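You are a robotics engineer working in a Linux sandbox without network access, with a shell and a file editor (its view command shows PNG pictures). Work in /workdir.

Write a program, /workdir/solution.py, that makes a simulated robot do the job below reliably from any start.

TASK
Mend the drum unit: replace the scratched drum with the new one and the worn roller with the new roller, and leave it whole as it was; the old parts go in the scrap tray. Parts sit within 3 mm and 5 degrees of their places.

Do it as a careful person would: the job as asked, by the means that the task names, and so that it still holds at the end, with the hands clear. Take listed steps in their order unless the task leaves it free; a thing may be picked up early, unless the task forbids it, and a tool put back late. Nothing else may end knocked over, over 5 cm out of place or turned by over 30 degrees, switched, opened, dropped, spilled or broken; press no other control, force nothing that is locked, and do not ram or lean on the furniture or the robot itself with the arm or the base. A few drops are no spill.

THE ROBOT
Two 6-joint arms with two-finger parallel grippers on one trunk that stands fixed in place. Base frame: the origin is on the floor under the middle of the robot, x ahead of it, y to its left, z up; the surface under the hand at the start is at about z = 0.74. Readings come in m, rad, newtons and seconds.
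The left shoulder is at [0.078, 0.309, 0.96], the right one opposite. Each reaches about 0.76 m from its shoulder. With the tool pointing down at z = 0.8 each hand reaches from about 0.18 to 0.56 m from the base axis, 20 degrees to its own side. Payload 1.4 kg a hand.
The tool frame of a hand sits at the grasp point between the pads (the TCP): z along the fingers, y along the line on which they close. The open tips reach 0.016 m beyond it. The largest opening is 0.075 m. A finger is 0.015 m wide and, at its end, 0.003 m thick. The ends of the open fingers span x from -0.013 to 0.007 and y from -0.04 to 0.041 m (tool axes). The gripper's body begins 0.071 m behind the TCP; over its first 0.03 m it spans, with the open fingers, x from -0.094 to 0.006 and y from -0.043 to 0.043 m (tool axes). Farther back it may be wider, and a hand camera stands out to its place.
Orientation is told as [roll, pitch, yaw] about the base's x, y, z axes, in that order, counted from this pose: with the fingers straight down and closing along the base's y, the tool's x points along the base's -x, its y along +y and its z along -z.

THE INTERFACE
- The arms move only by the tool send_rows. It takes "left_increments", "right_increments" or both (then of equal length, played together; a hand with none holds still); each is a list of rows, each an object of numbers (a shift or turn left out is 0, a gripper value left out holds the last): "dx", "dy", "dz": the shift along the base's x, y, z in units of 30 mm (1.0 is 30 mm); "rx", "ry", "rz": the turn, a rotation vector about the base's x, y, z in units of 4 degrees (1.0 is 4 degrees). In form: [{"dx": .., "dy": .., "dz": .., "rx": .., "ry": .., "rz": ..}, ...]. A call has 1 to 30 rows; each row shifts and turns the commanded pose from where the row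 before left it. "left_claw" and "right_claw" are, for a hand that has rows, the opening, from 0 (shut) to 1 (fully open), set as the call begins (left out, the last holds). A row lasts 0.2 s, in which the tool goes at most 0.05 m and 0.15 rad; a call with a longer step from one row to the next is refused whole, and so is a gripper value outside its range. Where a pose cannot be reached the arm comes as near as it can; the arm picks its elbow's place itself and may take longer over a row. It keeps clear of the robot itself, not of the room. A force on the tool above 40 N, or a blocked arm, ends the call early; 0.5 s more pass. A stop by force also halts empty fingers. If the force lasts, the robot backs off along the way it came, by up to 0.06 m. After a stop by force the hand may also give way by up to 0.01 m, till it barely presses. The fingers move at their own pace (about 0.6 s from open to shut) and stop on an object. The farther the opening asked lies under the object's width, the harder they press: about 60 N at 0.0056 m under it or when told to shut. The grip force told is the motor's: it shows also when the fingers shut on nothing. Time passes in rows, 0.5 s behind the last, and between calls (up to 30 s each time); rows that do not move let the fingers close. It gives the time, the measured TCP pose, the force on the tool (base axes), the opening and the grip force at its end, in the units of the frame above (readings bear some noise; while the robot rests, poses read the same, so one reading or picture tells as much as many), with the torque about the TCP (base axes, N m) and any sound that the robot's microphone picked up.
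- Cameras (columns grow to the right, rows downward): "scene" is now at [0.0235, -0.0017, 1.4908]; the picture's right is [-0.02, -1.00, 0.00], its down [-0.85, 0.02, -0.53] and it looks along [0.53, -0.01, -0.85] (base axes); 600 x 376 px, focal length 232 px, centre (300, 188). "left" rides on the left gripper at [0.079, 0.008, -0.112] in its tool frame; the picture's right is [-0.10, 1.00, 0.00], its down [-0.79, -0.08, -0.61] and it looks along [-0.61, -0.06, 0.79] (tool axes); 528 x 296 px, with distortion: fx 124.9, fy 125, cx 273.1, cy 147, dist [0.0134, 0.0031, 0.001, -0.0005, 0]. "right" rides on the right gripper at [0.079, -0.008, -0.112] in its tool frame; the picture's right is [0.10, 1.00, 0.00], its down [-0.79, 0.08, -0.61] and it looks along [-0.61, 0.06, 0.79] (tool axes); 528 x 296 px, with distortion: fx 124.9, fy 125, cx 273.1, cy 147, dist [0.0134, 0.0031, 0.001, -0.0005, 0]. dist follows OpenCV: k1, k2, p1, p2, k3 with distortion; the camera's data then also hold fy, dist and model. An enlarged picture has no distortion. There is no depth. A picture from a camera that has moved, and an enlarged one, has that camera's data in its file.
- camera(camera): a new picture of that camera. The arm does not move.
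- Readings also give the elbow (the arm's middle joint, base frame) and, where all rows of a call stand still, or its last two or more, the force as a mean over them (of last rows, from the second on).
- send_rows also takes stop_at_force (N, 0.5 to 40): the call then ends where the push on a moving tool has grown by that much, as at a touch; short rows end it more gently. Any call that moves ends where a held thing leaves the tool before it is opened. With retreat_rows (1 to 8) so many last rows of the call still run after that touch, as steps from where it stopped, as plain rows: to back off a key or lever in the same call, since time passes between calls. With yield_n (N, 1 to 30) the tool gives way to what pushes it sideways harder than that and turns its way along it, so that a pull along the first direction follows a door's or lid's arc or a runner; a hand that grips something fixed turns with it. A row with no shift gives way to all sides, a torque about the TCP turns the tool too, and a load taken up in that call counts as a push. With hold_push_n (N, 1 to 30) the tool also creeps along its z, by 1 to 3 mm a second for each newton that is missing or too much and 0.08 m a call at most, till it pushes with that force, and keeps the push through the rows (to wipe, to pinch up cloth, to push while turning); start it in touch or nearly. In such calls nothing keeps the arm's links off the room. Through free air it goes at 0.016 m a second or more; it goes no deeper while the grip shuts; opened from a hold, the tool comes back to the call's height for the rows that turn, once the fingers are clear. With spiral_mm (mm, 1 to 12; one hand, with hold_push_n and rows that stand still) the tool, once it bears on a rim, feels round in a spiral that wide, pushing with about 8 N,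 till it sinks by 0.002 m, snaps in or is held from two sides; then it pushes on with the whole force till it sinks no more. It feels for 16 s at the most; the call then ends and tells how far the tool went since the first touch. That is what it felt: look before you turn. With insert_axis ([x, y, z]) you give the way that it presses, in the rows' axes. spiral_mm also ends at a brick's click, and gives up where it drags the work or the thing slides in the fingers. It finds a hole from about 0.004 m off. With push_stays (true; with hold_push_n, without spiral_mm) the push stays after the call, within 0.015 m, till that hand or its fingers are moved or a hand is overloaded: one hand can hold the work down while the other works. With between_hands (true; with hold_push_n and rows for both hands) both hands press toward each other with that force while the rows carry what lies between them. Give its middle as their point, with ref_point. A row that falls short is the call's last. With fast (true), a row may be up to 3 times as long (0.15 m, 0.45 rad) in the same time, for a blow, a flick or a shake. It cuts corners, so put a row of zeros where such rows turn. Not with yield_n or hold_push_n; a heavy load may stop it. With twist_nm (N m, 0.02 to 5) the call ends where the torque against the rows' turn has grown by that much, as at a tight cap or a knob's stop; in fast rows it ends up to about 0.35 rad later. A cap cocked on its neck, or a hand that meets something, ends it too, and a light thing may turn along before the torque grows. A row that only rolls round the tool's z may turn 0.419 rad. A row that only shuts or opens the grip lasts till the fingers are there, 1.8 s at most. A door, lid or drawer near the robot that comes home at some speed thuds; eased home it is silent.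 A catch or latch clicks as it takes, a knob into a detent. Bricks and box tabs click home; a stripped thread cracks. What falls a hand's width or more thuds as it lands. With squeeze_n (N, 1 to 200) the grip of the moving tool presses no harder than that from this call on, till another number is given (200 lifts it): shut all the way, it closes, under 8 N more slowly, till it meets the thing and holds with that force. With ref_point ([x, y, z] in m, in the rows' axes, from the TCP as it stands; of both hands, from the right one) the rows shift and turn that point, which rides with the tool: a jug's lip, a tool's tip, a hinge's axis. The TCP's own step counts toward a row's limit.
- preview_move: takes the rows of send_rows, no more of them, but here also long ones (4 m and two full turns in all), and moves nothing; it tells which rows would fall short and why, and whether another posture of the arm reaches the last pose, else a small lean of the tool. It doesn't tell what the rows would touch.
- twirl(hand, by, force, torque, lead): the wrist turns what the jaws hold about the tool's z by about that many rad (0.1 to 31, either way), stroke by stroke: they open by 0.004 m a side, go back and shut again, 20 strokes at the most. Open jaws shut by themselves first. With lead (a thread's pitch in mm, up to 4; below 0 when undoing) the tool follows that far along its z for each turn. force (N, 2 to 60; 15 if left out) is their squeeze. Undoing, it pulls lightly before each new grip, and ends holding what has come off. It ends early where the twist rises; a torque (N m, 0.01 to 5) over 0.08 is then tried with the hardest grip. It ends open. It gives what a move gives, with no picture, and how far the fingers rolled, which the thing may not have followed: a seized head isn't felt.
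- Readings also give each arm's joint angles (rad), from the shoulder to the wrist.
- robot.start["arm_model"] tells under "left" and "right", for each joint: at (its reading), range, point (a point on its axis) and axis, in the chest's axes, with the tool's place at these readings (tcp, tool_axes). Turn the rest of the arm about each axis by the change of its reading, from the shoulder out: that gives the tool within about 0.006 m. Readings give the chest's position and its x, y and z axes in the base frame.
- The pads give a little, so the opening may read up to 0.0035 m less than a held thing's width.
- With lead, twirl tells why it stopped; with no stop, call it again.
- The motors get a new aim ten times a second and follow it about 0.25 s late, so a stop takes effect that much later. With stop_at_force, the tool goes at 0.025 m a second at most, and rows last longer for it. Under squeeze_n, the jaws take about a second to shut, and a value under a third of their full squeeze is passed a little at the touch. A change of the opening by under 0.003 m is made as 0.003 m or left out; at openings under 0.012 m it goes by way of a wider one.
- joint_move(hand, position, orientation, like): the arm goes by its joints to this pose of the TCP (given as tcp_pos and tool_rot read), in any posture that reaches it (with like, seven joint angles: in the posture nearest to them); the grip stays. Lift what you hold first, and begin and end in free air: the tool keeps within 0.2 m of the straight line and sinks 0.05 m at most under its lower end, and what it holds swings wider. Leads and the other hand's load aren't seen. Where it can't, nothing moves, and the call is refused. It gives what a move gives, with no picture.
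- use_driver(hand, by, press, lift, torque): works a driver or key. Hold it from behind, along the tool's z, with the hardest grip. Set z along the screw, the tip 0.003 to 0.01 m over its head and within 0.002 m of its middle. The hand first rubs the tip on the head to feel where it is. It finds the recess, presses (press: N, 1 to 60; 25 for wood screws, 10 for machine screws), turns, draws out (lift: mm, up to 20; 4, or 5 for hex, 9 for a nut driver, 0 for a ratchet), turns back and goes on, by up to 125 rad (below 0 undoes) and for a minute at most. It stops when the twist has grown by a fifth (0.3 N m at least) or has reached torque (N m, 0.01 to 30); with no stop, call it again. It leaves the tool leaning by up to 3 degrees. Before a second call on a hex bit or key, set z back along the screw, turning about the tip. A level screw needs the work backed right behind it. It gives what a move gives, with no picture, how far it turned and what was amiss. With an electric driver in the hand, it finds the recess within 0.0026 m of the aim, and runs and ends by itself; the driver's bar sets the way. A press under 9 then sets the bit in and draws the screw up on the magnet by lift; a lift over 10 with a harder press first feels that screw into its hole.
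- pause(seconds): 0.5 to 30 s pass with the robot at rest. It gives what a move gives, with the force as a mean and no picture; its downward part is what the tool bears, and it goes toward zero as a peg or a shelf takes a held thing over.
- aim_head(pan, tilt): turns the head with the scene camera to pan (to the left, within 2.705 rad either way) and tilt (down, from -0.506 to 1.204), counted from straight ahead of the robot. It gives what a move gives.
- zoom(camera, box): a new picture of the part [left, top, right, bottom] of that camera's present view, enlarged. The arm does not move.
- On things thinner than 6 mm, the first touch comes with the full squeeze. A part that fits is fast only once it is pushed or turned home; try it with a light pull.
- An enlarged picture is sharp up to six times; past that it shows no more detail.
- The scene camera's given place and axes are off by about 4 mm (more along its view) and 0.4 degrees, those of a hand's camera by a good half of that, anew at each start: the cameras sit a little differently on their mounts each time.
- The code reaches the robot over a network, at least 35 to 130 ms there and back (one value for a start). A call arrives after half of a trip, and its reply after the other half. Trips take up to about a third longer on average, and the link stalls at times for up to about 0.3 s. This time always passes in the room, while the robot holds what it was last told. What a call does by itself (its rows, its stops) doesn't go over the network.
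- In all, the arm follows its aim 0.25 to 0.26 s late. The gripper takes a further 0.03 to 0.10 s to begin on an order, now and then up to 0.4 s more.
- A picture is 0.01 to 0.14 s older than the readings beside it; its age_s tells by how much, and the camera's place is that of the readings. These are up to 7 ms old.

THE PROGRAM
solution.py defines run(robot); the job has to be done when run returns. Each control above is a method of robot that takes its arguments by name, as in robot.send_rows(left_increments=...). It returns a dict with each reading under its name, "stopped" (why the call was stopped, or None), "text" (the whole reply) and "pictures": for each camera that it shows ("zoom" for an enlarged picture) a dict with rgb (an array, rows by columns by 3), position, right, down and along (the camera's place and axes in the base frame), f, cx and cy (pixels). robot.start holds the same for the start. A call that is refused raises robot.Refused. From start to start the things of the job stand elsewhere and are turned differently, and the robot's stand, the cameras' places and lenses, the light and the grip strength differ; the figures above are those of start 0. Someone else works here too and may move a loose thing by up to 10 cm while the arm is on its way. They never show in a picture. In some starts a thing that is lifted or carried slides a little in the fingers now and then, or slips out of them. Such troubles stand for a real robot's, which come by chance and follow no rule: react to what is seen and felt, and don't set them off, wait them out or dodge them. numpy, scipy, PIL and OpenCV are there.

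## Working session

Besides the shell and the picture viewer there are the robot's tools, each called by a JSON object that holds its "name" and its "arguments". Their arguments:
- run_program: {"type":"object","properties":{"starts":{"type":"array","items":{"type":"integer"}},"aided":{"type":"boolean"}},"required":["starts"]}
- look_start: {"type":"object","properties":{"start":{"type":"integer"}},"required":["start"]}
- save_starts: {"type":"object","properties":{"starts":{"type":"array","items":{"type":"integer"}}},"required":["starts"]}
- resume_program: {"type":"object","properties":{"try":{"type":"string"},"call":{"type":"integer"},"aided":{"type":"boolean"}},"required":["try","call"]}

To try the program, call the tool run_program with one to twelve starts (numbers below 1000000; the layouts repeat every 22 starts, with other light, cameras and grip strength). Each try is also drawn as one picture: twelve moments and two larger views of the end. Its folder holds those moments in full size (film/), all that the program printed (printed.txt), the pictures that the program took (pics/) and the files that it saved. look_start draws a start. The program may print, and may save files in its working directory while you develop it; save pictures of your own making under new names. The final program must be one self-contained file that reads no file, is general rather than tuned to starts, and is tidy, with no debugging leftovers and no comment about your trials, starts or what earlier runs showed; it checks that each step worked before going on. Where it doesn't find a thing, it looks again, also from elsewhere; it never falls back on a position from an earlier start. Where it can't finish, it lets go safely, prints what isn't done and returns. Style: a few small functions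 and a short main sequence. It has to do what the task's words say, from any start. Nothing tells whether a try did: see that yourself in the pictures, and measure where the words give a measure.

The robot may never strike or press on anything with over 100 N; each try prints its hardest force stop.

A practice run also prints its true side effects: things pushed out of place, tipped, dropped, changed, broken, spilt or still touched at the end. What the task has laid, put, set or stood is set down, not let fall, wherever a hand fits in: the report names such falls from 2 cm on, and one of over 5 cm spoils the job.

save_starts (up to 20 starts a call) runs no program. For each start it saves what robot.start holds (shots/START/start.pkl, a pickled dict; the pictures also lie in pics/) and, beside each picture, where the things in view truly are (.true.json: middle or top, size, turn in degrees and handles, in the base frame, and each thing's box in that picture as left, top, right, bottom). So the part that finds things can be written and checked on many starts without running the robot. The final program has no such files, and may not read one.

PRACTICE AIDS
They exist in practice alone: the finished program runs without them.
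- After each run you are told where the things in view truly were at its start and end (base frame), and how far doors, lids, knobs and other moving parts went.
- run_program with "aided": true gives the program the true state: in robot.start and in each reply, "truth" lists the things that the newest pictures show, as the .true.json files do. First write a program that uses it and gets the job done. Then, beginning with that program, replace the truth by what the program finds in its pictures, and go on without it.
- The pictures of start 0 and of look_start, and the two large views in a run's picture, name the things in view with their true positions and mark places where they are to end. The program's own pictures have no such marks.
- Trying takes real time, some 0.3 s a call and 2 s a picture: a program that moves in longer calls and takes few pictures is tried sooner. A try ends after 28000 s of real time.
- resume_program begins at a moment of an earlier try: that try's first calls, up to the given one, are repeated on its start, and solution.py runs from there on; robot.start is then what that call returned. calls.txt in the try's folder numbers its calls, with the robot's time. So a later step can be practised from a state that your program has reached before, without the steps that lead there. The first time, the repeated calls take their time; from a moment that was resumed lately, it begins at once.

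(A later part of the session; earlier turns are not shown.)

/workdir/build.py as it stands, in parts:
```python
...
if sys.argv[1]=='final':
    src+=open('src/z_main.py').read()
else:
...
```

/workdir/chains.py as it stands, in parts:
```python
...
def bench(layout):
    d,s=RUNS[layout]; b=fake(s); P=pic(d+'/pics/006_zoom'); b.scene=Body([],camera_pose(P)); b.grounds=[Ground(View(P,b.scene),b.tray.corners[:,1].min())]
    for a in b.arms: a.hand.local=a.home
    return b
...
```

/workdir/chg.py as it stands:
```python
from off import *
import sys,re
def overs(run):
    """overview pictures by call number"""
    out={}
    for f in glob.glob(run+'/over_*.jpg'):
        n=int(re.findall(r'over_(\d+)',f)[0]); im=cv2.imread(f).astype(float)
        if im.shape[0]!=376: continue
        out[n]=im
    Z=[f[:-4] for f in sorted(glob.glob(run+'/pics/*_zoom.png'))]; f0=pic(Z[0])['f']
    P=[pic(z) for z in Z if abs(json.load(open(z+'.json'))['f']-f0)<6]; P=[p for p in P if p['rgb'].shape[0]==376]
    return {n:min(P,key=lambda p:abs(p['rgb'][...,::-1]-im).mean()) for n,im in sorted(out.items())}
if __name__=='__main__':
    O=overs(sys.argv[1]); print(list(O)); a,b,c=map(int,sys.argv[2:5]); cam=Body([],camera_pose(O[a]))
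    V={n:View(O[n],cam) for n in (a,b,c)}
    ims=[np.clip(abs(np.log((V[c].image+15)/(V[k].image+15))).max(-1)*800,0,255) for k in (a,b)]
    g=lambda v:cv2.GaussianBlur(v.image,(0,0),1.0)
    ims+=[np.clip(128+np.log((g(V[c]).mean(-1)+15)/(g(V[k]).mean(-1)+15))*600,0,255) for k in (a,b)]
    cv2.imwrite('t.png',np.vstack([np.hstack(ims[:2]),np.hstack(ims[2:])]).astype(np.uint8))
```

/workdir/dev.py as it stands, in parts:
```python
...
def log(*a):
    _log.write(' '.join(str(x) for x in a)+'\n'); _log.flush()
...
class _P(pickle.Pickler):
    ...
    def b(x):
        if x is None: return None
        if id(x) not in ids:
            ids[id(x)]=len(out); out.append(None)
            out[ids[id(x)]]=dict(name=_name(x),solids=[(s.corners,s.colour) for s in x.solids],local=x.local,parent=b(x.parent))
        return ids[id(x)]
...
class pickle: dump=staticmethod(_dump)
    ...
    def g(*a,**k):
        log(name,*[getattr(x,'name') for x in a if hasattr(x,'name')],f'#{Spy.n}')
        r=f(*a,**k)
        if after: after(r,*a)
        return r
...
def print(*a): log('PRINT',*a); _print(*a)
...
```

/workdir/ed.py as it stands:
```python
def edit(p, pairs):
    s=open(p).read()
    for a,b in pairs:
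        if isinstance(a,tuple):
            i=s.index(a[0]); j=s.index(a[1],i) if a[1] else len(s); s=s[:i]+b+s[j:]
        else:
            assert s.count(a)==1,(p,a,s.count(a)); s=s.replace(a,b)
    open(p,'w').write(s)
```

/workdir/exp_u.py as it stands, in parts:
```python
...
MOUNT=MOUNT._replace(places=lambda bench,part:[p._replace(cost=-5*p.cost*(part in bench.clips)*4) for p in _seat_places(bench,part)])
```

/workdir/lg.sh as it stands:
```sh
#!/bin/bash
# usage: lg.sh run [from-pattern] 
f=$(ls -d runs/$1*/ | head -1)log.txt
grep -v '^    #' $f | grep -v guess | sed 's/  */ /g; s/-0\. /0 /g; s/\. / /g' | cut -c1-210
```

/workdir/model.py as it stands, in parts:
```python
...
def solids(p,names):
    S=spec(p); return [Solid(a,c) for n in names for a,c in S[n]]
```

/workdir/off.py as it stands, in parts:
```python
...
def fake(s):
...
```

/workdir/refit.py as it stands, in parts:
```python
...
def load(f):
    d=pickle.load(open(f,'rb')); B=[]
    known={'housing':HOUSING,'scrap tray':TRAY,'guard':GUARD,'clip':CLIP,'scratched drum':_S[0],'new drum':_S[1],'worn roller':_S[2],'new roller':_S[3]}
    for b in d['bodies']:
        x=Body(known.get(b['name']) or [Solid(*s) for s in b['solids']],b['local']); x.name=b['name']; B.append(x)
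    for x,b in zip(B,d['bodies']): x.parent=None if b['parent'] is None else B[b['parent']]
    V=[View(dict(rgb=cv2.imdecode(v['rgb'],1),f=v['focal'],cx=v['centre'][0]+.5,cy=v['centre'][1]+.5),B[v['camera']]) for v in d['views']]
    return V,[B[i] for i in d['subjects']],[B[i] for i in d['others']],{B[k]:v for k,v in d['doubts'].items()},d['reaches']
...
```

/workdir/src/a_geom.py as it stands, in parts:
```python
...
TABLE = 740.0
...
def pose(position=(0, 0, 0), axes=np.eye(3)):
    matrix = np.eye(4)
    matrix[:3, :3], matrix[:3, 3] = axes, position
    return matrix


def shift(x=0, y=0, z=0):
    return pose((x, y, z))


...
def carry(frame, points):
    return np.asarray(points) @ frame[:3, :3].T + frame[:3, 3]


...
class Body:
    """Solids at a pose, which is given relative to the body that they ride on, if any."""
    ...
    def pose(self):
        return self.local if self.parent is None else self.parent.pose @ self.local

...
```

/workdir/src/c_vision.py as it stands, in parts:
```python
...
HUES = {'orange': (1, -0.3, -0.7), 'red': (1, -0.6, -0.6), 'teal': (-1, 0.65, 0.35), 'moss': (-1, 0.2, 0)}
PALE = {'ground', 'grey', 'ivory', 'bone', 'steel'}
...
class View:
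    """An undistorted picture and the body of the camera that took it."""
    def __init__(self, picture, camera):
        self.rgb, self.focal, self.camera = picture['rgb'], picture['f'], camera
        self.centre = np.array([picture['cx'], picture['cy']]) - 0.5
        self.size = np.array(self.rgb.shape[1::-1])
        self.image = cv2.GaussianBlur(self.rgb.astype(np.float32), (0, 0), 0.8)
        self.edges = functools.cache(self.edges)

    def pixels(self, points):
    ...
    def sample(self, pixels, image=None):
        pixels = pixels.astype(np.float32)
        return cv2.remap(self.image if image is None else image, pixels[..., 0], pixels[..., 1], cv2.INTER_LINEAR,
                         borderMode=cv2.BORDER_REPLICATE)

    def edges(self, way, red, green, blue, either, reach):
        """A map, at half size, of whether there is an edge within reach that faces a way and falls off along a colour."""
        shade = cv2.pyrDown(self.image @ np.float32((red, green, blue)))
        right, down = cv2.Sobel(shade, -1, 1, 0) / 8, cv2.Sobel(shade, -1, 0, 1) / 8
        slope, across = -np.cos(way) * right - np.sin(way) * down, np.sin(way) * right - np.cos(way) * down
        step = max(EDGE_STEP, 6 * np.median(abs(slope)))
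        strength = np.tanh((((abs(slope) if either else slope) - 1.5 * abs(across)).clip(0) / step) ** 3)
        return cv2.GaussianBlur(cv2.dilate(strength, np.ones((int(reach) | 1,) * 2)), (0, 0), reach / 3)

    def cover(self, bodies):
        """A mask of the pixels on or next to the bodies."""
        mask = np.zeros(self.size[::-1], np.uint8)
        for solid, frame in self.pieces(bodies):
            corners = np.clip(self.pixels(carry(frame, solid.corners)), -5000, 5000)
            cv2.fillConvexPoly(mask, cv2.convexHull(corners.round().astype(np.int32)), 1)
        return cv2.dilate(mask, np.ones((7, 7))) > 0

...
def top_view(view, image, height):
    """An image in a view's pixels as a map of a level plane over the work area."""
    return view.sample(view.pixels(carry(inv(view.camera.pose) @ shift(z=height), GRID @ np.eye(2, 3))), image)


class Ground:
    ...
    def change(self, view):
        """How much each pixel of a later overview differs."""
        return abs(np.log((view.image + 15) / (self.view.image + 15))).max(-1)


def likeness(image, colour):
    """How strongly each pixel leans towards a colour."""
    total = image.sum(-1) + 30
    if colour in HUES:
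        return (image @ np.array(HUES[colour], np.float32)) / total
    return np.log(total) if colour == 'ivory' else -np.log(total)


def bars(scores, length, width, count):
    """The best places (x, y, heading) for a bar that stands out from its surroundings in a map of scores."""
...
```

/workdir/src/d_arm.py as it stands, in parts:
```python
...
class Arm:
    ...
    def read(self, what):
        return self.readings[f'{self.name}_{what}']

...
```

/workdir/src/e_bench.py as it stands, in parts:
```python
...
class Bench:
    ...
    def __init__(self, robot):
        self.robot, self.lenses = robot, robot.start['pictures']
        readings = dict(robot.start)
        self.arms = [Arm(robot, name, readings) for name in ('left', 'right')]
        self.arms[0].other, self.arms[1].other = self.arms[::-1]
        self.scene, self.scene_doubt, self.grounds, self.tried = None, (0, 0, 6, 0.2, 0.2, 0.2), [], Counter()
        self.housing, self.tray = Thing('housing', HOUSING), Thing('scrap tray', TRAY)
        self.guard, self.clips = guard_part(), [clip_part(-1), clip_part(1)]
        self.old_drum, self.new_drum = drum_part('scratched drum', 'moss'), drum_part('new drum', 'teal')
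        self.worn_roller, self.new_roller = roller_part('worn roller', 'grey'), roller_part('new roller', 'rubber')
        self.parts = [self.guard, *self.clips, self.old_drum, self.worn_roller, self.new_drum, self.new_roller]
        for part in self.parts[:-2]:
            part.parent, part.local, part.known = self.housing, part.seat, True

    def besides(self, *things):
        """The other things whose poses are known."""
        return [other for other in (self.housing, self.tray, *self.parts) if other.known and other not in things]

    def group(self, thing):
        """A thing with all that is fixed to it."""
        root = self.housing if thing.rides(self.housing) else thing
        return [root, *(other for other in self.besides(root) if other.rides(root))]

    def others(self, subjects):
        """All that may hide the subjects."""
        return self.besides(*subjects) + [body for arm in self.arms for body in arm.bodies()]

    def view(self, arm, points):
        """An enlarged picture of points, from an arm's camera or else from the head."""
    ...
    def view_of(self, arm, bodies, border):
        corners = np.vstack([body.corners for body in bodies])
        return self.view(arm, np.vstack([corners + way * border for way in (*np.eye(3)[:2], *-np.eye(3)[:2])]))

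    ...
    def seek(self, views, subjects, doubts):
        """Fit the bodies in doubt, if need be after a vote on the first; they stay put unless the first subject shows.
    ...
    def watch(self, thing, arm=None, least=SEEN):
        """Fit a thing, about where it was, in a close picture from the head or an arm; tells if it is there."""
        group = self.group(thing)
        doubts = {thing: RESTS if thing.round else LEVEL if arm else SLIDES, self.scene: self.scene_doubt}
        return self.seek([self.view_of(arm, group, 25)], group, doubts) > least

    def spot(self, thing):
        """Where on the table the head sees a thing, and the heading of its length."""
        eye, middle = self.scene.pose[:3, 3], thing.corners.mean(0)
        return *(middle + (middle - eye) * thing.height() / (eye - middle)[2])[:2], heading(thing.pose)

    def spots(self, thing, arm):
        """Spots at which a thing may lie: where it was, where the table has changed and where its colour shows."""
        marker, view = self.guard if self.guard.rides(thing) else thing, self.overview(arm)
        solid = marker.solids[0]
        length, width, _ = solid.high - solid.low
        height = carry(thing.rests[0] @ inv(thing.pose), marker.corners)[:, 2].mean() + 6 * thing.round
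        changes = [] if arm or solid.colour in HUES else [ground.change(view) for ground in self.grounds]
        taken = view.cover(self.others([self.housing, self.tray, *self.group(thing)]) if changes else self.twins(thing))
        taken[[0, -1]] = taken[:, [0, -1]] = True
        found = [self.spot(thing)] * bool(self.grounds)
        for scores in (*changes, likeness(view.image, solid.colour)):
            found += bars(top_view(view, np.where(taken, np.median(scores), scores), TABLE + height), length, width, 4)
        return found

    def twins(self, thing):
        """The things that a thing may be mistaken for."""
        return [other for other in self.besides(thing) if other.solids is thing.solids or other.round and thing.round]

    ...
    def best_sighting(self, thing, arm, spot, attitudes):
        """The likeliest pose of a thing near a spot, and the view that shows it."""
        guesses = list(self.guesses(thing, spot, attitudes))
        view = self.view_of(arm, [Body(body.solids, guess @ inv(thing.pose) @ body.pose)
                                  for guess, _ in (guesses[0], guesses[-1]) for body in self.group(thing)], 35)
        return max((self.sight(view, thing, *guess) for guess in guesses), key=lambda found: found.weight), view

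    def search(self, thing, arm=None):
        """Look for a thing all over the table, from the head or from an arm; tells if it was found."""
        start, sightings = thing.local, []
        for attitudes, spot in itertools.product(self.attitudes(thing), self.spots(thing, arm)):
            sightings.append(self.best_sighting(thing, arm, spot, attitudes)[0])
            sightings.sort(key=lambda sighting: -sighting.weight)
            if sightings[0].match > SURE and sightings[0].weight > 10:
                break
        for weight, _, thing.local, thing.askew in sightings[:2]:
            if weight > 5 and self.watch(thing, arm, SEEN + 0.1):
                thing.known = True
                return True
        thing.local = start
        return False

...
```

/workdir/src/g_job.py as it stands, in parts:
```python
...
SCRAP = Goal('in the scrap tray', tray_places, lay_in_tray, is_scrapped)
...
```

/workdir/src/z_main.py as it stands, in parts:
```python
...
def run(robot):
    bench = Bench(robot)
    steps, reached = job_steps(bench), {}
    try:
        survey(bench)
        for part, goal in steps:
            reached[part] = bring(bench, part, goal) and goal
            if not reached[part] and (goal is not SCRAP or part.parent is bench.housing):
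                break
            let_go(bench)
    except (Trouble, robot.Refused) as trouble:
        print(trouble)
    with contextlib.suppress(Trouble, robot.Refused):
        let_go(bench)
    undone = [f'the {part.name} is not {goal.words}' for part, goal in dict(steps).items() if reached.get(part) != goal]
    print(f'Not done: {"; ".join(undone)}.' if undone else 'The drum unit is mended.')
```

```bash
cd /workdir && cat chains.py gch2.py gdiag.py sighttest.py off.py refit.py; cp -r src bak/src_1130
```

```text
from off import *
import sys,re,warnings; warnings.simplefilter('ignore')
from gchain import setup
RUNS={}
for d in sorted(glob.glob('runs/029*')+glob.glob('runs/03[2-9]*')+glob.glob('runs/04*')):
    s=int(d.split('start')[1])
    if s<26 and glob.glob(d+'/pics/006_zoom.png'): RUNS[s%22]=(d,s)
def bench(layout):
    d,s=RUNS[layout]; b=fake(s); P=pic(d+'/pics/006_zoom'); b.scene=Body([],camera_pose(P)); b.grounds=[Ground(View(P,b.scene),b.tray.corners[:,1].min())]
    for a in b.arms: a.hand.local=a.home
    return b
def chain(b,part,rng):
    out=''
    for move in range(7):
        places=seat_places(b,part)
        for depth in range(4):
            P=plans(b,part,places)
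            if P: break
            places=stopovers(b,part,places)
        else: return out+' FAIL'
        p=P[0]; S=best_stance(b,p.arm,part,p.grip,places,play=-1); st=S.pose
        lean=lambda T:np.degrees(np.arctan2(*-(T@p.grip.frame)[2,::2]))
        out+=' %s%d>%d'%(p.arm.name[0],lean(p.stance),lean(st)); st=S.rest
        if depth==0: return out+' ok'
        k=int(np.argmax([r[2,:3]@st[2,:3] for r in part.rests])); rest=part.rests[k]; out+='(%d)'%k
        part.local=shift(*(st@inv(rest))[:2,3]+rng.normal(0,3,2),TABLE)@turn('z',heading(st@inv(rest))+rng.normal(0,2))@rest
    return out+' LONG'
if __name__=='__main__':
  rng=np.random.default_rng(int(sys.argv[3])); t0=time.time(); tally=Counter()
  for layout in list(RUNS)[int(sys.argv[3])%2::2][:int(sys.argv[2])]:
    b=bench(layout); part=b.guard if sys.argv[1]=='g' else b.clips[rng.integers(2)]
    b.guard.known=sys.argv[1]=='g'; part.parent=None; g=b.grounds[0]
    for k,rest in enumerate(part.rests):
        while True:
            part.local=shift(*b.housing.pose[:2,3]+rng.uniform(-180,180,2),TABLE)@turn('z',rng.uniform(0,360))@rest
            if g.room[cells(carry(part.pose,part.skin))].min()>(1 if part is b.guard else 10) and part.pose[0,3]<585: break
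        at=xyz(part.pose)[:2].astype(int); t=time.time(); r=chain(b,part,rng); tally[k,r.split()[-1]]+=1; print(layout,k,at,r,'%.0fs'%(time.time()-t),flush=True)
  print(sorted(tally.items()))
from chains import *
rng=np.random.default_rng(int(sys.argv[1])); tally=Counter()
for layout in list(RUNS)[int(sys.argv[1])%2::2]:
    b=bench(layout); part=b.guard; part.parent=None; g=b.grounds[0]; k=int(sys.argv[2]); rest=part.rests[k]
    while True:
        part.local=shift(*b.housing.pose[:2,3]+rng.uniform(-180,180,2),TABLE)@turn('z',rng.uniform(0,360))@rest
        if g.room[cells(carry(part.pose,part.skin))].min()>1 and part.pose[0,3]<585: break
    at=xyz(part.pose@inv(rest))[[0,1,5]].astype(int); t=time.time(); r=chain(b,part,rng); tally[k,r.split()[-1]]+=1; print(layout,k,at,r,'%.0fs'%(time.time()-t),flush=True)
print(sorted(tally.items()))
from chains import *
rng=np.random.default_rng(0)
for layout in list(RUNS)[::2][:5]:
    b=bench(layout); g=b.guard; g.parent=None; G=b.grounds[0]
    places=seat_places(b,g); levels=[]
    for k in range(3):
        t=time.time(); places=stopovers(b,g,places); levels.append(places)
        print(layout,'depth',k,len(places),Counter(int(np.argmax([r[2,:3]@p.pose[2,:3] for r in g.rests])) for p in places),'%.0fs'%(time.time()-t),flush=True)
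    print('  table places',[len(table_places(b,g,r,250,65)) for r in g.rests],'tilts',[[ (round(c,2),xyz(t)[3:].tolist()) for c,t in g.tilts(r)] for r in g.rests] if layout==list(RUNS)[0] else '')
    for k,rest in list(enumerate(g.rests))[1:]:
      for _ in range(3):
        while True:
            g.local=shift(*b.housing.pose[:2,3]+rng.uniform(-180,180,2),TABLE)@turn('z',rng.uniform(0,360))@rest
            if G.room[cells(carry(g.pose,g.skin))].min()>1 and g.pose[0,3]<585: break
        takes=[(a.name[0],gr.width,int(np.degrees(np.arctan2(*-(g.pose@gr.frame)[2,::2])))) for a in b.arms for gr in grips(g) if best_place(b,a,g,gr,[Place(0,g.pose)])[0]<np.inf]
        S={}
        for a,w,l in takes: S.setdefault((a,w),[]).append(l)
        print('   rest',k,xyz(g.pose@inv(rest))[[0,1,5]],{k:(min(v),max(v)) for k,v in S.items()},[len(plans(b,g,p)) for p in levels],flush=True)
import sys,re
from off import *
cases=[]
for f in sorted(glob.glob('runs/03[3-9]*/log.txt')):
    T=open(f).read().split('bring')[0]; Z=[]
    for name in sys.argv[1:]:
        S=[(float(m[2]),[float(x) for x in m[1].split()]) for m in re.finditer(r's\d+ '+name+r' \[([^]]*)\] ev -?\d+ m ([\d.]+)',T)]
        if not S: continue
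        Z=Z or [pic(p[:-4]) for p in sorted(glob.glob(f[:-7]+'pics/0[0-2]?_zoom.png'))]
        spot=max(S)[1]
        P=min(Z,key=lambda P:norm(View(P,None).pixels(carry(inv(camera_pose(P)),(*spot[:2],755)))-(300,188))+1e3*(P['f']<600))
        cases.append((f[5:16],name,P,spot))
b=fake(0); rng=np.random.default_rng(0)
for name in sys.argv[1:]:
    thing=next(t for t in (b.housing,b.tray,*b.parts) if t.name==name); out=[]; t0=time.time()
    for t in (b.housing,b.tray,b.new_drum,b.new_roller): t.known=False
    for p in b.parts[:-2]: p.known=thing is b.housing
    for a in b.arms: a.bodies=lambda:[]
    for d,n,P,spot in cases:
        if n!=name: continue
        b.scene=Body([],camera_pose(P)); view=View(P,b.scene); b.view_of=lambda *a:view; r=[]
        for j in range(4):
            s,_=b.best_sighting(thing,None,np.array(spot)+(j>0)*rng.normal(size=3)*(4,4,2),b.attitudes(thing)[0]); r.append((s.match,s.weight))
        out.append(r)
        if min(x[0] for x in r)<0.72: print(d,name,np.round(r,2).tolist(),flush=True)
    out=np.array(out); print(name,out.shape,'mean',out.mean((0,1)),'bad',(out[...,0]<0.72).mean(),'%.0fs'%(time.time()-t0))
from refit import *
import glob,time
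def pic(f):
    d=json.load(open(f+'.json')); d['rgb']=cv2.imread(f+'.png')[...,::-1].copy(); return d
def truth(s):
    t=json.load(open(glob.glob(f'shots/{s}/pics/*scene.true.json')[0])); return t['things'] if isinstance(t,dict) else t
def fake(s):
    class R: start=pickle.load(open(f'shots/{s}/start.pkl','rb')); Refused=KeyError
    b=Bench(R); T={x['name']:x for x in truth(s)}
    at=lambda n,z,extra=0: shift(*np.array(T[n].get('centre') or T[n]['top'])[:2]*1000,z)@turn('z',T[n]['yaw']+extra)
    b.housing.local=at('drum housing',TABLE); b.tray.local=at('scrap',TABLE,90)
    b.new_drum.local=at('new drum',T['new drum']['centre'][2]*1000); b.new_roller.local=at('new roller',758)
    for x in [b.housing,b.tray,b.new_drum,b.new_roller]: x.known=True
    return b
from lib import *
import sys
_S=[drum_part('','moss').solids,drum_part('','teal').solids,roller_part('','grey').solids,roller_part('','rubber').solids]
def load(f):
    d=pickle.load(open(f,'rb')); B=[]
    known={'housing':HOUSING,'scrap tray':TRAY,'guard':GUARD,'clip':CLIP,'scratched drum':_S[0],'new drum':_S[1],'worn roller':_S[2],'new roller':_S[3]}
    for b in d['bodies']:
        x=Body(known.get(b['name']) or [Solid(*s) for s in b['solids']],b['local']); x.name=b['name']; B.append(x)
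    for x,b in zip(B,d['bodies']): x.parent=None if b['parent'] is None else B[b['parent']]
    V=[View(dict(rgb=cv2.imdecode(v['rgb'],1),f=v['focal'],cx=v['centre'][0]+.5,cy=v['centre'][1]+.5),B[v['camera']]) for v in d['views']]
    return V,[B[i] for i in d['subjects']],[B[i] for i in d['others']],{B[k]:v for k,v in d['doubts'].items()},d['reaches']
def xyz(T): return np.r_[T[:3,3],Rotation.from_matrix(T[:3,:3]).as_euler('xyz',degrees=True)].round(1)
def draw(view,subjects,others,scale=1,gamma=0.6,dots=True):
    im=cv2.resize((255*(view.rgb/255.)**gamma).astype(np.uint8),None,fx=scale,fy=scale,interpolation=cv2.INTER_CUBIC)
    P,N,C,_=outline(view,subjects,others)
    if dots and len(P):
        sc=view.focal/np.median(P[:,2]); o,st=find_edges(view,view.pixels(P),N,C,max(3,round(1.5*sc)))
        for q,a,b in zip(view.pixels(P),o,st): cv2.circle(im,tuple(((q+0.5)*scale*16-8).astype(int)),int(8*scale**.7),(255,0,255) if b<=3 else (0,255,255) if abs(a)<max(1.5,0.7*sc) else (255,255,0) if a>0 else (0,0,255),-1,cv2.LINE_8,4)
    return im[...,::-1].copy()
if __name__=='__main__':
    V,S,O,D,R=load(sys.argv[1]); sc=float(sys.argv[2]) if len(sys.argv)>2 else 1
    pre=[draw(v,S,O,sc) for v in V]; before={b:b.local for b in D}
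    M=fit(V,S,O,D); print([(s.name,round(float(M[s]),2)) for s in S],[(b.name,xyz(inv(before[b])@b.local)) for b in D],xyz(S[0].pose))
    import tile; tile.tile(([*pre] if sc==1 else [])+[draw(v,S,O,sc) for v in V],'v/a.png',len(V) if sc==1 else 1)
```

```bash
cd /workdir && ./lg.sh 043_start54 | grep -n -E "DROP|PRINT|search|^ s[0-9]|look_round|bring|truth" | cut -c1-190 | sed -n '20,110p'
```

```text
82:bring clip #159
106: s009 clip [532 170 -57.] ev 23 m 0.82 [531.8 169.5 757.6 0 0 -57.4] h 0 err [ 7.8 -1.5 0.5 -0.4] 17s
107:bring scratched drum #224
133:bring worn roller #266
146:DROP worn roller [513.9 -75.3 843 5 -1.1 -27.4]
147:PRINT worn roller: the worn roller slipped out
152: search worn roller None #298 [[538, -195, -11], [481, 26, 147], [434, 57, 153], [534, -35, 123], [392, 78, 159], [515, 55, 144], [480, 41, 111], [528, 15, 171], [559, -23, 99], [506, -1
153: truth [('worn roller', [0.508, -0.058, 0.746], -33.0, 28)]
154: s010 worn roller [ 538 -195 -11.] ev -22 m 0.03 [ 513.8 -218.9 746.2 0 0 -10.6] h 0 err [ 5.8 -160.9 0.2 22.4] 4s
155: s011 worn roller [481 26 147.] ev 11 m 0.46 [490.4 48.7 757.9 0 0 139.9] h 12 err [-17.6 106.7 11.9 -7.1] 3s
156: s012 worn roller [434 57 153.] ev -1 m 0.27 [469.7 70 746 0 0 142.5] h 0 err [-38.3 128 0 -4.5] 3s
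157: s013 worn roller [534 -35 123.] ev -4 m 0.30 [526.5 -43.2 746.1 0 0 135.2] h 0 err [ 18.5 14.8 0.1 -11.8] 3s
158: s014 worn roller [392 78 159.] ev -12 m 0.08 [421.7 94.2 757.9 0 0 155.1] h 12 err [-86.3 152.2 11.9 8.1] 2s
159: s015 worn roller [515 55 144.] ev 2 m 0.28 [492.4 72.7 746 0 0 133.3] h 0 err [-15.6 130.7 0 -13.7] 2s
160: s016 worn roller [480 41 111.] ev -4 m 0.28 [467.8 25.5 746 0 0 123.1] h 0 err [-40.2 83.5 0 -23.9] 2s
161: s017 worn roller [528 15 171.] ev -7 m 0.22 [521.9 -2.5 757.5 0 0 178.5] h 12 err [13.9 55.5 11.5 31.5] 2s
162: s018 worn roller [559 -23 99.] ev -11 m 0.06 [541.8 -54.3 746 0 0 101.4] h 0 err [33.8 3.7 0 44.4] 2s
163: s019 worn roller [ 506 -112 174.] ev 10 m 0.42 [ 497.3 -105.7 759.2 0 0 167.9] h 13 err [-10.7 -47.7 13.2 20.9] 3s
164: s020 worn roller [525 521 0.] ev 38 m 0.32 [526.7 517.4 755.6 0 0 -0.1] h 10 err None 3s
165: s021 worn roller [498 28 165.] ev -6 m 0.17 [482.3 59.4 746.2 0 0 151.2] h 0 err [-25.7 117.4 0.2 4.2] 3s
166: s022 worn roller [483 95 153.] ev 3 m 0.45 [480.8 85.5 746 0 0 141.1] h 0 err [-27.2 143.5 0 -5.9] 3s
167: s023 worn roller [ 538 -195 -11.] ev -2 m 0.31 askew [ 521.6 -160.1 774.5 0 14 -18.8] h 0 err [ 13.6 -102.1 28.5 14.2] 23s
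168: s024 worn roller [481 26 147.] ev 25 m 0.65 askew [501.8 35.3 762 0 -5.9 142 ] h 5 err [-6.2 93.3 16 -5 ] 19s
169: s025 worn roller [434 57 153.] ev 16 m 0.50 askew [437.1 68.6 798.2 0 -10.9 144.8] h 31 err [-70.9 126.6 52.2 -2.2] 22s
170: s026 worn roller [534 -35 123.] ev 5 m 0.39 askew [519.2 -37.9 758 0 6.2 132.7] h 0 err [ 11.2 20.1 12 -14.3] 24s
171: s027 worn roller [392 78 159.] ev -0 m 0.14 askew [404.6 42.3 772.1 0 -12.9 145.6] h 0 err [-103.4 100.3 26.1 -1.4] 16s
172: s028 worn roller [515 55 144.] ev 27 m 0.40 askew [463.5 45 810.7 0 -11.5 144.6] h 42 err [-44.5 103 64.7 -2.4] 14s
173: s029 worn roller [480 41 111.] ev -4 m 0.30 askew [497.4 65.1 769.2 0 11.6 123.3] h 0 err [-10.6 123.1 23.2 -23.7] 17s
174: s030 worn roller [528 15 171.] ev 0 m 0.35 askew [516.9 -4 771.6 0 -12.7 174 ] h 0 err [ 8.9 54 25.6 27 ] 19s
175: s031 worn roller [559 -23 99.] ev -5 m 0.24 askew [557 -27.3 767.6 0 11 111.4] h 0 err [ 49 30.7 21.6 -35.6] 17s
176: s032 worn roller [ 506 -112 174.] ev 40 m 0.64 askew [ 495.5 -102.8 774.2 0 -11.6 168.7] h 5 err [-12.5 -44.8 28.2 21.7] 19s
177: s033 worn roller [525 521 0.] ev 58 m 0.56 askew [498.4 504.6 773.9 0 11.9 8.4] h 4 err None 19s
178: s034 worn roller [498 28 165.] ev 7 m 0.39 askew [494.3 47.7 797.8 0 -12.2 154.2] h 27 err [-13.7 105.7 51.8 7.2] 11s
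179: s035 worn roller [483 95 153.] ev 18 m 0.47 askew [458.7 71.4 773.5 0 -0.9 140.7] h 26 err [-49.3 129.4 27.5 -6.3] 17s
183:look_round worn roller #325
186: search worn roller left #330 [[510, 508, 8], [482, 426, 141], [564, 305, 174], [507, 472, 174], [514, 403, 39]]
187: truth []
188: s036 worn roller [510 508 8.] ev 41 m 0.55 [508 485.4 757.8 0 0 -0.3] h 12 err None 27s
189: s037 worn roller [482 426 141.] ev 14 m 0.41 [497.4 418.2 761.5 0 0 138 ] h 16 err None 2s
190: s038 worn roller [564 305 174.] ev 28 m 0.35 [582.5 300 758.2 0 0 175.3] h 12 err [ 74.5 358 12.2 28.3] 2s
191: s039 worn roller [507 472 174.] ev 46 m 0.64 [ 507.9 490.5 757.1 0 0 -179.2] h 11 err None 2s
192: s040 worn roller [514 403 39.] ev 16 m 0.45 [535.2 407.7 746 0 0 37.4] h 0 err None 2s
193: s041 worn roller [510 508 8.] ev 39 m 0.59 askew [508.3 489.5 758.9 0 -2.2 0.5] h 9 err None 17s
194: s042 worn roller [482 426 141.] ev 23 m 0.47 askew [453.1 425.6 799 0 -12.8 134.2] h 27 err None 22s
195: s043 worn roller [564 305 174.] ev 31 m 0.64 askew [ 585.5 306.1 750.2 0 -0.4 -178.1] h 3 err [ 77.5 364.1 4.2 34.9] 14s
196: s044 worn roller [507 472 174.] ev 42 m 0.61 askew [ 509.1 484.9 752.1 0 3.1 -179.9] h 0 err None 14s
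197: s045 worn roller [514 403 39.] ev 21 m 0.45 askew [534.3 406.6 757.4 0 -5.8 41.1] h 0 err None 12s
224:PRINT worn roller: the arm was held up
232: search worn roller None #371 [[531, 483, 0], [433, 535, 141], [586, 358, 27], [647, 391, 30], [537, 368, 36], [517, 54, 144], [480, 41, 111], [524, 15, 171], [557, -21, 99], [506, -112,
233: truth [('worn roller', [0.508, -0.058, 0.746], -33.0, 28)]
234: s046 worn roller [531 483 -0.] ev 10 m 0.22 [501.6 505.2 756.3 0 0 8.5] h 10 err None 4s
235: s047 worn roller [433 535 141.] ev 3 m 0.34 [454.3 546.4 746 0 0 144 ] h 0 err None 2s
236: s048 worn roller [586 358 27.] ev 29 m 0.53 [554.2 337.4 756.6 0 0 39.1] h 11 err None 3s
237: s049 worn roller [647 391 30.] ev 23 m 0.45 [647.6 407 759.3 0 0 38.1] h 13 err None 2s
238: s050 worn roller [537 368 36.] ev 20 m 0.46 [530 330.8 759.8 0 0 37.1] h 14 err None 2s
239: s051 worn roller [517 54 144.] ev -0 m 0.24 [494.3 73.3 746 0 0 132.6] h 0 err [-13.7 131.3 0 -14.4] 2s
240: s052 worn roller [480 41 111.] ev -6 m 0.26 [465.9 21.7 746.2 0 0 123.5] h 0 err [-42.1 79.7 0.2 -23.5] 2s
241: s053 worn roller [524 15 171.] ev -6 m 0.26 [528.2 -5 746.2 0 0 177.4] h 0 err [20.2 53 0.2 30.4] 2s
242: s054 worn roller [557 -21 99.] ev -11 m 0.12 [532.6 -50.6 746 0 0 99.7] h 0 err [24.6 7.4 0 42.7] 2s
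243: s055 worn roller [ 506 -112 174.] ev 13 m 0.46 [ 498.1 -105.8 758.9 0 0 168 ] h 13 err [ -9.9 -47.8 12.9 21 ] 2s
244: s056 worn roller [494 31 165.] ev -4 m 0.12 [484.3 62.2 746.3 0 0 152.2] h 0 err [-23.7 120.2 0.3 5.2] 2s
245: s057 worn roller [525 521 0.] ev 45 m 0.54 [529.6 523.8 746 0 0 -0.1] h 0 err None 2s
246: s058 worn roller [518 -29 162.] ev 46 m 0.61 [508.3 -58.5 758.5 0 0 149.7] h 13 err [ 0.3 -0.5 12.5 2.7] 2s
247: s059 worn roller [531 483 -0.] ev 16 m 0.43 askew [538 494.7 769.9 0 12 -12.6] h 0 err None 10s
248: s060 worn roller [433 535 141.] ev 14 m 0.42 askew [443.7 501.4 774.5 0 -4.3 127 ] h 20 err None 13s
249: s061 worn roller [586 358 27.] ev 30 m 0.57 askew [554.8 337.4 761.7 0 5.9 37.1] h 4 err None 18s
250: s062 worn roller [647 391 30.] ev 22 m 0.48 askew [650.1 412 762.5 0 -5.4 40 ] h 6 err None 13s
251: s063 worn roller [537 368 36.] ev 29 m 0.52 askew [536.9 349.7 761.7 0 6.2 26.9] h 4 err None 12s
252: s064 worn roller [517 54 144.] ev 33 m 0.71 askew [498.2 38.1 766.6 0 -10.5 144.1] h 0 err [-9.8 96.1 20.6 -2.9] 15s
253: s065 worn roller [480 41 111.] ev -2 m 0.27 askew [499.5 64.7 773.6 0 13.6 122.3] h 0 err [ -8.5 122.7 27.6 -24.7] 12s
254: s066 worn roller [524 15 171.] ev 3 m 0.36 askew [487.2 -3.3 784.8 0 -14.6 175.3] h 9 err [-20.8 54.7 38.8 28.3] 12s
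255: s067 worn roller [557 -21 99.] ev -4 m 0.27 askew [544.6 -17.4 775 0 14.2 109 ] h 0 err [ 36.6 40.6 29 -38 ] 10s
256: s068 worn roller [ 506 -112 174.] ev 43 m 0.67 askew [ 495.5 -102.9 774.1 0 -11.5 168.7] h 5 err [-12.5 -44.9 28.1 21.7] 11s
257: s069 worn roller [494 31 165.] ev 7 m 0.38 askew [501.9 51.9 774.1 0 -12.1 153 ] h 4 err [ -6.1 109.9 28.1 6 ] 14s
258: s070 worn roller [525 521 0.] ev 60 m 0.66 askew [488.8 487.6 798.4 0 13.2 9.8] h 26 err None 11s
259: s071 worn roller [518 -29 162.] ev 54 m 0.73 askew [489.3 -57.5 786.2 0 -5.4 149.4] h 30 err [-18.7 0.5 40.2 2.4] 11s
263:look_round worn roller #398
```

```bash
cd /workdir && cat lib.py | head -20; timeout 500 python3 chg2.py 2>&1 | awk '{print}' | grep -E "TRUE|false" | awk '{s=$NF; t=($0 ~ /TRUE/)?"T":"F"; print t, s, $0}' | sort -k1,1 -k2,2n | cut -c1-130 | awk 'BEGIN{n=0} {if($1=="T" && nt++<14) print; if($1=="F" && nf++>-1) L[n++]=$0} END{for(i=0;i<n;i++) if(i>n-25|| i%6==0) print L[i]}'
```

```text
import glob as _g
exec(''.join(open(f).read() for f in sorted(_g.glob('/workdir/src/[a-y]_*.py'))))
import pickle,json
np.set_printoptions(precision=2,suppress=True,linewidth=200)
T 0.31 043_start52 s015 new roller ev 106 m 0.66 TRUE   [608. 139. 751.] share 0.59 0.31
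T 0.35 043_start51 s031 new roller ev 96 m 0.64 TRUE   [584. 169. 746.] share 0.62 0.35
T 0.35 043_start51 s032 new roller ev 102 m 0.69 TRUE   [584. 169. 746.] share 0.61 0.35
T 0.35 043_start52 s017 new roller ev 110 m 0.85 TRUE   [603. 138. 762.] share 0.61 0.35
T 0.36 043_start52 s014 new roller ev 94 m 0.76 TRUE   [603. 138. 761.] share 0.60 0.36
T 0.38 043_start47 s009 new drum ev 123 m 0.92 TRUE   [524. 184. 767.] share 0.54 0.38
T 0.39 042_start38 s013 clip ev 27 m 0.80 TRUE   [317. 442. 758.] share 0.55 0.39
T 0.39 043_start47 s010 new drum ev 126 m 0.85 TRUE   [524. 182. 766.] share 0.55 0.39
T 0.40 042_start38 s012 clip ev 29 m 0.84 TRUE   [318. 442. 758.] share 0.58 0.40
T 0.40 043_start51 s030 new roller ev 99 m 0.89 TRUE   [579. 169. 761.] share 0.62 0.40
T 0.41 043_start51 s036 new roller ev 86 m 0.73 TRUE  askew [582. 169. 751.] share 0.62 0.41
T 0.46 043_start55 s017 clip ev 37 m 0.79 TRUE   [335. 221. 747.] share 0.63 0.46
T 0.47 043_start52 s018 new drum ev 128 m 0.94 TRUE   [609. 183. 767.] share 0.68 0.47
T 0.49 043_start55 s018 clip ev 36 m 0.85 TRUE   [334. 220. 747.] share 0.62 0.49
F 0.00 043_start54 s036 worn roller ev 41 m 0.55 false  [508. 485. 758.] share 0.06 0.00
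F 0.02 043_start54 s057 worn roller ev 45 m 0.54 false  [530. 524. 746.] share 0.16 0.02
F 0.55 040_start14 s010 clip ev 24 m 0.79 false askew [ 270. -229.  818.] share 0.65 0.55
F 0.77 043_start50 s010 clip ev 16 m 0.67 false askew [375. -84. 811.] share 0.86 0.77
F 0.79 043_start52 s027 clip ev 5 m 0.75 false askew [410.  24. 793.] share 0.81 0.79
F 0.86 043_start53 s044 worn roller ev 59 m 0.53 false askew [437. -72. 802.] share 0.92 0.86
F 0.86 043_start53 s049 worn roller ev 33 m 0.63 false  [477. -68. 746.] share 0.94 0.86
F 0.87 040_start18 s028 worn roller ev 68 m 0.57 false  [381.  30. 758.] share 0.89 0.87
F 0.87 042_start36 s019 guard ev 16 m 0.53 false  [ 492. -107.  755.] share 0.97 0.87
F 0.89 040_start18 s014 worn roller ev 83 m 0.67 false  [379.  15. 758.] share 0.94 0.89
F 0.89 040_start18 s020 worn roller ev 78 m 0.67 false  [378.  15. 759.] share 0.94 0.89
F 0.90 043_start45 s035 scratched drum ev 35 m 0.55 false  [520.  97. 752.] share 0.97 0.90
F 0.91 043_start45 s033 scratched drum ev 115 m 0.93 false askew [512. 112. 779.] share 0.94 0.91
F 0.92 043_start45 s021 scratched drum ev 118 m 0.89 false askew [512. 112. 779.] share 0.96 0.92
F 0.93 043_start45 s023 scratched drum ev 31 m 0.54 false  [515.  92. 752.] share 0.98 0.93
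F 0.93 043_start53 s035 worn roller ev 52 m 0.55 false  [468. -64. 757.] share 0.97 0.93
F 0.97 043_start54 s071 worn roller ev 54 m 0.73 false askew [489. -58. 786.] share 0.99 0.97
F 0.98 043_start51 s024 worn roller ev 41 m 0.54 false  [463. -36. 760.] share 0.98 0.98
F 0.99 043_start48 s010 clip ev 9 m 0.56 false askew [542. -55. 818.] share 1.00 0.99
F 0.99 043_start51 s010 worn roller ev 109 m 0.67 false  [462. -41. 760.] share 1.00 0.99
F 0.99 043_start51 s011 worn roller ev 104 m 0.59 false  [463. -41. 760.] share 1.00 0.99
F 0.99 043_start51 s015 worn roller ev 102 m 0.58 false  [464. -41. 758.] share 1.00 0.99
F 1.00 043_start52 s028 clip ev 14 m 0.75 false askew [421.  16. 806.] share 1.00 1.00
F 1.00 043_start52 s029 clip ev 15 m 0.55 false askew [486. -46. 818.] share 1.00 1.00
F 1.00 043_start52 s030 clip ev 7 m 0.64 false askew [ 524. -145.  781.] share 1.00 1.00
F 1.00 043_start54 s024 worn roller ev 25 m 0.65 false askew [502.  35. 762.] share 1.00 1.00
F 1.00 043_start54 s064 worn roller ev 33 m 0.71 false askew [498.  38. 767.] share 1.00 1.00
```

```bash
cd /workdir && cat > spottest.py <<'EOF'
from chg import *
import warnings; warnings.simplefilter('ignore')
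import ast
def cases():
  for run in sorted(glob.glob('runs/04[023]_*')):
    if not glob.glob(run+'/log.txt'): continue
    L=open(run+'/log.txt').read()
    if 'look_round' not in L: continue
    P=overs(run); n0=int(re.search(r'bring guard #(\d+)',L)[1]); first=max(n for n in P if n<=n0)
    searches={int(n) for n in re.findall(r'search .* #(\d+)',L)}
    for m in re.finditer(r'search (clip|worn roller|new roller) None #(\d+) .*\n\s+truth (.*)\n\s+s(\d+)',L):
        n=int(m[2])
        if n<=n0 or n not in P or not glob.glob(f'{run}/s{m[4]}.pkl'): continue
        latest=max(k for k in P if k<n and k not in searches and k>=first)
        V,S,O,D,_=load(f'{run}/s{m[4]}.pkl')
        yield run,m[1],n,ast.literal_eval(m[3]),V[0].camera.pose,S,O,P[n],P[latest],P[first]
C=list(cases())
out=[]
for c in C:
    run,name,n,T,cam,S,O,*P=c
    out.append(dict(run=run,name=name,n=n,truth=T,cam=cam,things=[(x.name,x.pose) for x in S+O if x.name not in('hand','tip','cam')],pics=P))
pickle.dump(out,open('spotcases.pkl','wb')); print(len(out),[(c['run'][5:],c['name'],c['n']) for c in out])
EOF
timeout 550 python3 spottest.py
```

```text
27 [('040_start14', 'clip', 155), ('040_start14', 'clip', 177), ('040_start14', 'clip', 243), ('040_start18', 'clip', 151), ('040_start18', 'worn roller', 333), ('040_start18', 'clip', 594), ('042_start38', 'clip', 413), ('042_start46', 'clip', 593), ('043_start45', 'clip', 152), ('043_start45', 'clip', 189), ('043_start48', 'clip', 155), ('043_start50', 'clip', 139), ('043_start50', 'clip', 178), ('043_start50', 'clip', 604), ('043_start51', 'worn roller', 306), ('043_start51', 'new roller', 404), ('043_start52', 'clip', 150), ('043_start52', 'new roller', 380), ('043_start52', 'clip', 669), ('043_start52', 'clip', 704), ('043_start53', 'worn roller',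 316), ('043_start54', 'worn roller', 298), ('043_start54', 'worn roller', 371), ('043_start55', 'clip', 166), ('043_start55', 'clip', 207), ('043_start55', 'clip', 677), ('043_start55', 'clip', 768)]
```

```bash
cd /workdir && cat > spottest2.py <<'EOF'
from chg import *
import warnings; warnings.simplefilter('ignore')
C=pickle.load(open('spotcases.pkl','rb')); b=fake(0)
proto={t.name:t for t in (b.housing,b.tray,*b.parts)}
for c in C:
    cam=Body([],c['cam']); view,latest,first=[View(p,cam) for p in c['pics']]
    B=[(n,Body(proto[n].solids,P)) for n,P in c['things'] if n in proto]; thing=proto[c['name']]; rest=B[1:]
    eye=c['cam'][:3,3]; solid=thing.solids[0]; length,width,_=solid.high-solid.low
    height=carry(thing.rests[0],thing.skin)[:,2].mean()+6*thing.round
    T=[np.array(t[1])*1000 for t in c['truth']]
    if c['name']=='clip':
        tw=[x for n,x in rest if n=='clip']; T=[t for t in T if not any(norm(x.pose[:2,3]-t[:2])<15 for x in tw)]
    if not T: print(c['run'][5:],c['name'],c['n'],'no truth'); continue
    t=T[0]; t2=t[:2]+(t-eye)[:2]*(t[2]-TABLE-height)/(eye-t)[2]
    loose=view.cover([x for n,x in rest if n not in('housing','scrap tray')]); hous=view.cover([x for n,x in rest if n=='housing'])
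    def rank(scores,taken):
        taken=taken.copy(); taken[[0,-1]]=taken[:,[0,-1]]=True
        S=bars(top_view(view,np.where(taken,np.median(scores),scores).astype(np.float32),TABLE+height),length,width,6)
        return next((str(i) for i,s in enumerate(S) if np.hypot(*(s[:2]-t2))<(32 if thing.round else 20)),'-')
    raw=lambda g:abs(np.log((view.image+15)/(g.image+15))).max(-1)
    sat=lambda g,k=.15:np.tanh(abs(cv2.GaussianBlur(np.log((view.image+15)/(g.image+15)),(0,0),1)).max(-1)/k)
    print(c['run'][5:],c['name'],c['n'],t.round(),'raw',rank(raw(latest),loose),rank(raw(first),loose),'sat',rank(sat(latest),loose),rank(sat(first),loose),'sat+H',rank(sat(latest),loose|hous),rank(sat(first),loose|hous),'.3',rank(sat(latest,.3),loose),rank(sat(first,.3),loose|hous),'like',rank(likeness(view.image,solid.colour),loose*False),flush=True)
EOF
timeout 570 python3 spottest2.py
```

```text
040_start14 clip 155 [ 287. -246.  752.] raw 1 - sat 1 - sat+H 0 5 .3 1 1 like -
040_start14 clip 177 [ 287. -246.  752.] raw - - sat - - sat+H - 1 .3 - 1 like -
040_start14 clip 243 [438.  64. 752.] raw 1 - sat 3 - sat+H 1 - .3 1 3 like -
040_start18 clip 151 [489.  55. 747.] raw 1 - sat - - sat+H 0 - .3 1 2 like -
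040_start18 worn roller 333 [367.   0. 771.] raw 1 2 sat 0 - sat+H - - .3 2 - like -
040_start18 clip 594 [313.  87. 802.] raw - - sat - - sat+H - - .3 - - like 0
042_start38 clip 413 [320. 442. 752.] raw 0 - sat 0 - sat+H 0 - .3 0 - like -
042_start46 clip 593 [ 428. -110.  801.] raw - - sat - - sat+H - - .3 - - like 1
043_start45 clip 152 [426. -30. 752.] raw 1 - sat 3 - sat+H 0 - .3 1 3 like 5
043_start45 clip 189 [426. -29. 752.] raw - - sat - - sat+H 2 - .3 - 2 like 5
043_start48 clip 155 [522. -87. 752.] raw 2 - sat 2 - sat+H 1 - .3 2 2 like 5
043_start50 clip 139 [334. -81. 786.] raw 0 0 sat 1 4 sat+H - - .3 0 - like 0
043_start50 clip 178 [395. -84. 752.] raw 1 - sat 1 - sat+H 0 0 .3 1 0 like -
043_start50 clip 604 [297. -92. 808.] raw 0 - sat 0 - sat+H - - .3 0 - like 0
043_start51 worn roller 306 [441. -47. 784.] raw 0 0 sat 0 - sat+H - - .3 1 - like -
043_start51 new roller 404 [572. 165. 758.] raw 0 - sat 0 - sat+H 0 - .3 0 - like 0
043_start52 clip 150 [ 510. -247.  752.] raw 1 5 sat 1 3 sat+H 0 1 .3 1 0 like 4
043_start52 new roller 380 [599. 135. 758.] raw - - sat 0 - sat+H 0 - .3 0 - like 0
043_start52 clip 669 [ 398. -135.  747.] raw - - sat - - sat+H - - .3 - - like -
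043_start52 clip 704 [ 398. -135.  747.] raw - - sat - - sat+H - - .3 - - like -
043_start53 worn roller 316 [446. -61. 783.] raw 1 - sat 0 - sat+H - - .3 0 - like 1
043_start54 worn roller 298 [508. -58. 746.] raw 3 4 sat 1 - sat+H 0 0 .3 2 1 like -
043_start54 worn roller 371 [508. -58. 746.] raw - 5 sat - - sat+H - 0 .3 - 2 like -
043_start55 clip 166 [316.  41. 781.] raw 0 2 sat 1 4 sat+H - - .3 1 - like 0
043_start55 clip 207 [373.  81. 781.] raw 0 - sat 2 - sat+H - - .3 2 - like 3
043_start55 clip 677 [330. 218. 747.] raw 1 - sat 0 - sat+H 0 - .3 1 - like -
043_start55 clip 768 [281.  70. 801.] raw - - sat - - sat+H - - .3 - - like 0
```

```bash
cd /workdir && cat > e.py <<'EOF'
from ed import edit
edit('src/c_vision.py',[
("        self.edges = functools.cache(self.edges)\n",""),
("    def edges(self, way,","    @functools.lru_cache(400)\n    def edges(self, way,"),
('''        """How much each pixel of a later overview differs."""
        return abs(np.log((view.image + 15) / (self.view.image + 15))).max(-1)
''','''        """How much, from 0 to 1, each pixel of a later overview differs."""
        ratio = cv2.GaussianBlur(np.log((view.image + 15) / (self.view.image + 15)), (0, 0), 1)
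        return np.tanh(abs(ratio).max(-1) / 0.3)
'''),
])
edit('src/e_bench.py',[
("        self.scene, self.scene_doubt, self.grounds, self.tried = None, (0, 0, 6, 0.2, 0.2, 0.2), [], Counter()\n",
 "        self.scene, self.scene_doubt = None, (0, 0, 6, 0.2, 0.2, 0.2)\n        self.grounds, self.changes, self.tried = [], [], Counter()\n"),
('''        return self.seek([self.view_of(arm, group, 25)], group, doubts) > least
''','''        match = self.seek([self.view_of(arm, group, 25)], group, doubts)
        thing.local = shift(z=max(-thing.height(), 0)) @ thing.local
        return match > least
'''),
(('''        changes = [] if arm or solid.colour''','''    def twins('''),
'''        trials = [(likeness(view.image, solid.colour), self.twins(thing))]
        if self.grounds and not arm and solid.colour not in HUES:
            self.changes = [self.grounds[age].change(view) for age in (0, -1)]
            loose = self.others([self.housing, self.tray, *self.group(thing)])
            trials = [(self.changes[0], loose), *((change, [self.housing, *loose]) for change in self.changes),
                      (trials[0][0], loose)]
        found = [self.spot(thing)] * bool(self.grounds)
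        for scores, bodies in trials:
            taken = view.cover(bodies)
            taken[[0, -1]] = taken[:, [0, -1]] = True
            found += bars(top_view(view, np.where(taken, np.median(scores), scores), TABLE + height), length, width, 4)
        return [spot for k, spot in enumerate(found) if all(norm(np.subtract(spot, seen)) > 7 for seen in found[:k])]

    def novelty(self, thing, frame):
        """A weight for a pose. Pale things are easily imagined, so the head has to see a change there, or not see there."""
        if thing.solids[0].colour not in PALE:
            return 1
        view = self.grounds[0].view
        pixels = view.pixels(carry(inv(self.scene.pose) @ frame, thing.skin))
        changes = view.sample(pixels[None], np.maximum(*self.changes) + view.cover(self.besides(thing)))
        return np.clip((changes > 0.25).mean() / 0.3, 0.05, 1)

'''),
('''            sightings.append(self.best_sighting(thing, arm, spot, attitudes)[0])
''','''            found, _ = self.best_sighting(thing, arm, spot, attitudes)
            sightings.append(found._replace(weight=found.weight * self.novelty(thing, found.pose)))
'''),
])
edit('src/z_main.py',[("(goal is not SCRAP or part.parent is bench.housing)","(goal is MOUNT or part.parent is bench.housing)")])
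EOF
python3 e.py && ./lg.sh 043_start55 | grep -n -E "DROP|PRINT|bring|stopovers|set_down|take|grip" | cut -c1-150 | tail -42
```

```text
318:take left clip #599
322: grip [ 0 -0.2 14.6 0 -5 -90 ] 14.2
338:bring clip #640
343:stopovers clip #645
344:take left clip #645
347: grip [-15 0 10.6 0 50 180 ] 24.2
348:set_down left clip #657
370:stopovers clip #690
371:take left clip #690
374: grip [-12.7 0 9.1 0 -60 0 ] 24.2
375:set_down left clip #705
383:take left clip #725
388: grip [ 1.1 0 15 0 -10 180 ] 24.2
422:take right clip #781
425: grip [ 0.2 0 14.6 0 -5 0 ] 24.2
445:bring guard #822
450:take left guard #827
453: grip [ 0 -4.5 13.1 0 -25 90 ] 60
454:DROP guard [ 486 91.9 880.7 -0.5 -0.3 -140.9]
455:PRINT guard: the guard slipped out
472:stopovers guard #863
473:stopovers guard #863
474:stopovers guard #863
475:take left guard #863
480: grip [ 80 23.2 -39.5 -180 60 -90 ] 19
481:stopovers guard #879
482:PRINT guard: no way to move the guard is found
485:stopovers guard #884
486:stopovers guard #884
487:stopovers guard #884
488:set_down left guard #884
495:stopovers guard #905
496:stopovers guard #905
497:stopovers guard #905
498:stopovers guard #905
499:PRINT guard: no way to move the guard is found
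504:stopovers guard #910
505:stopovers guard #910
506:stopovers guard #910
507:stopovers guard #910
508:PRINT guard: no way to move the guard is found
509:PRINT Not done: the guard is not fitted.
```

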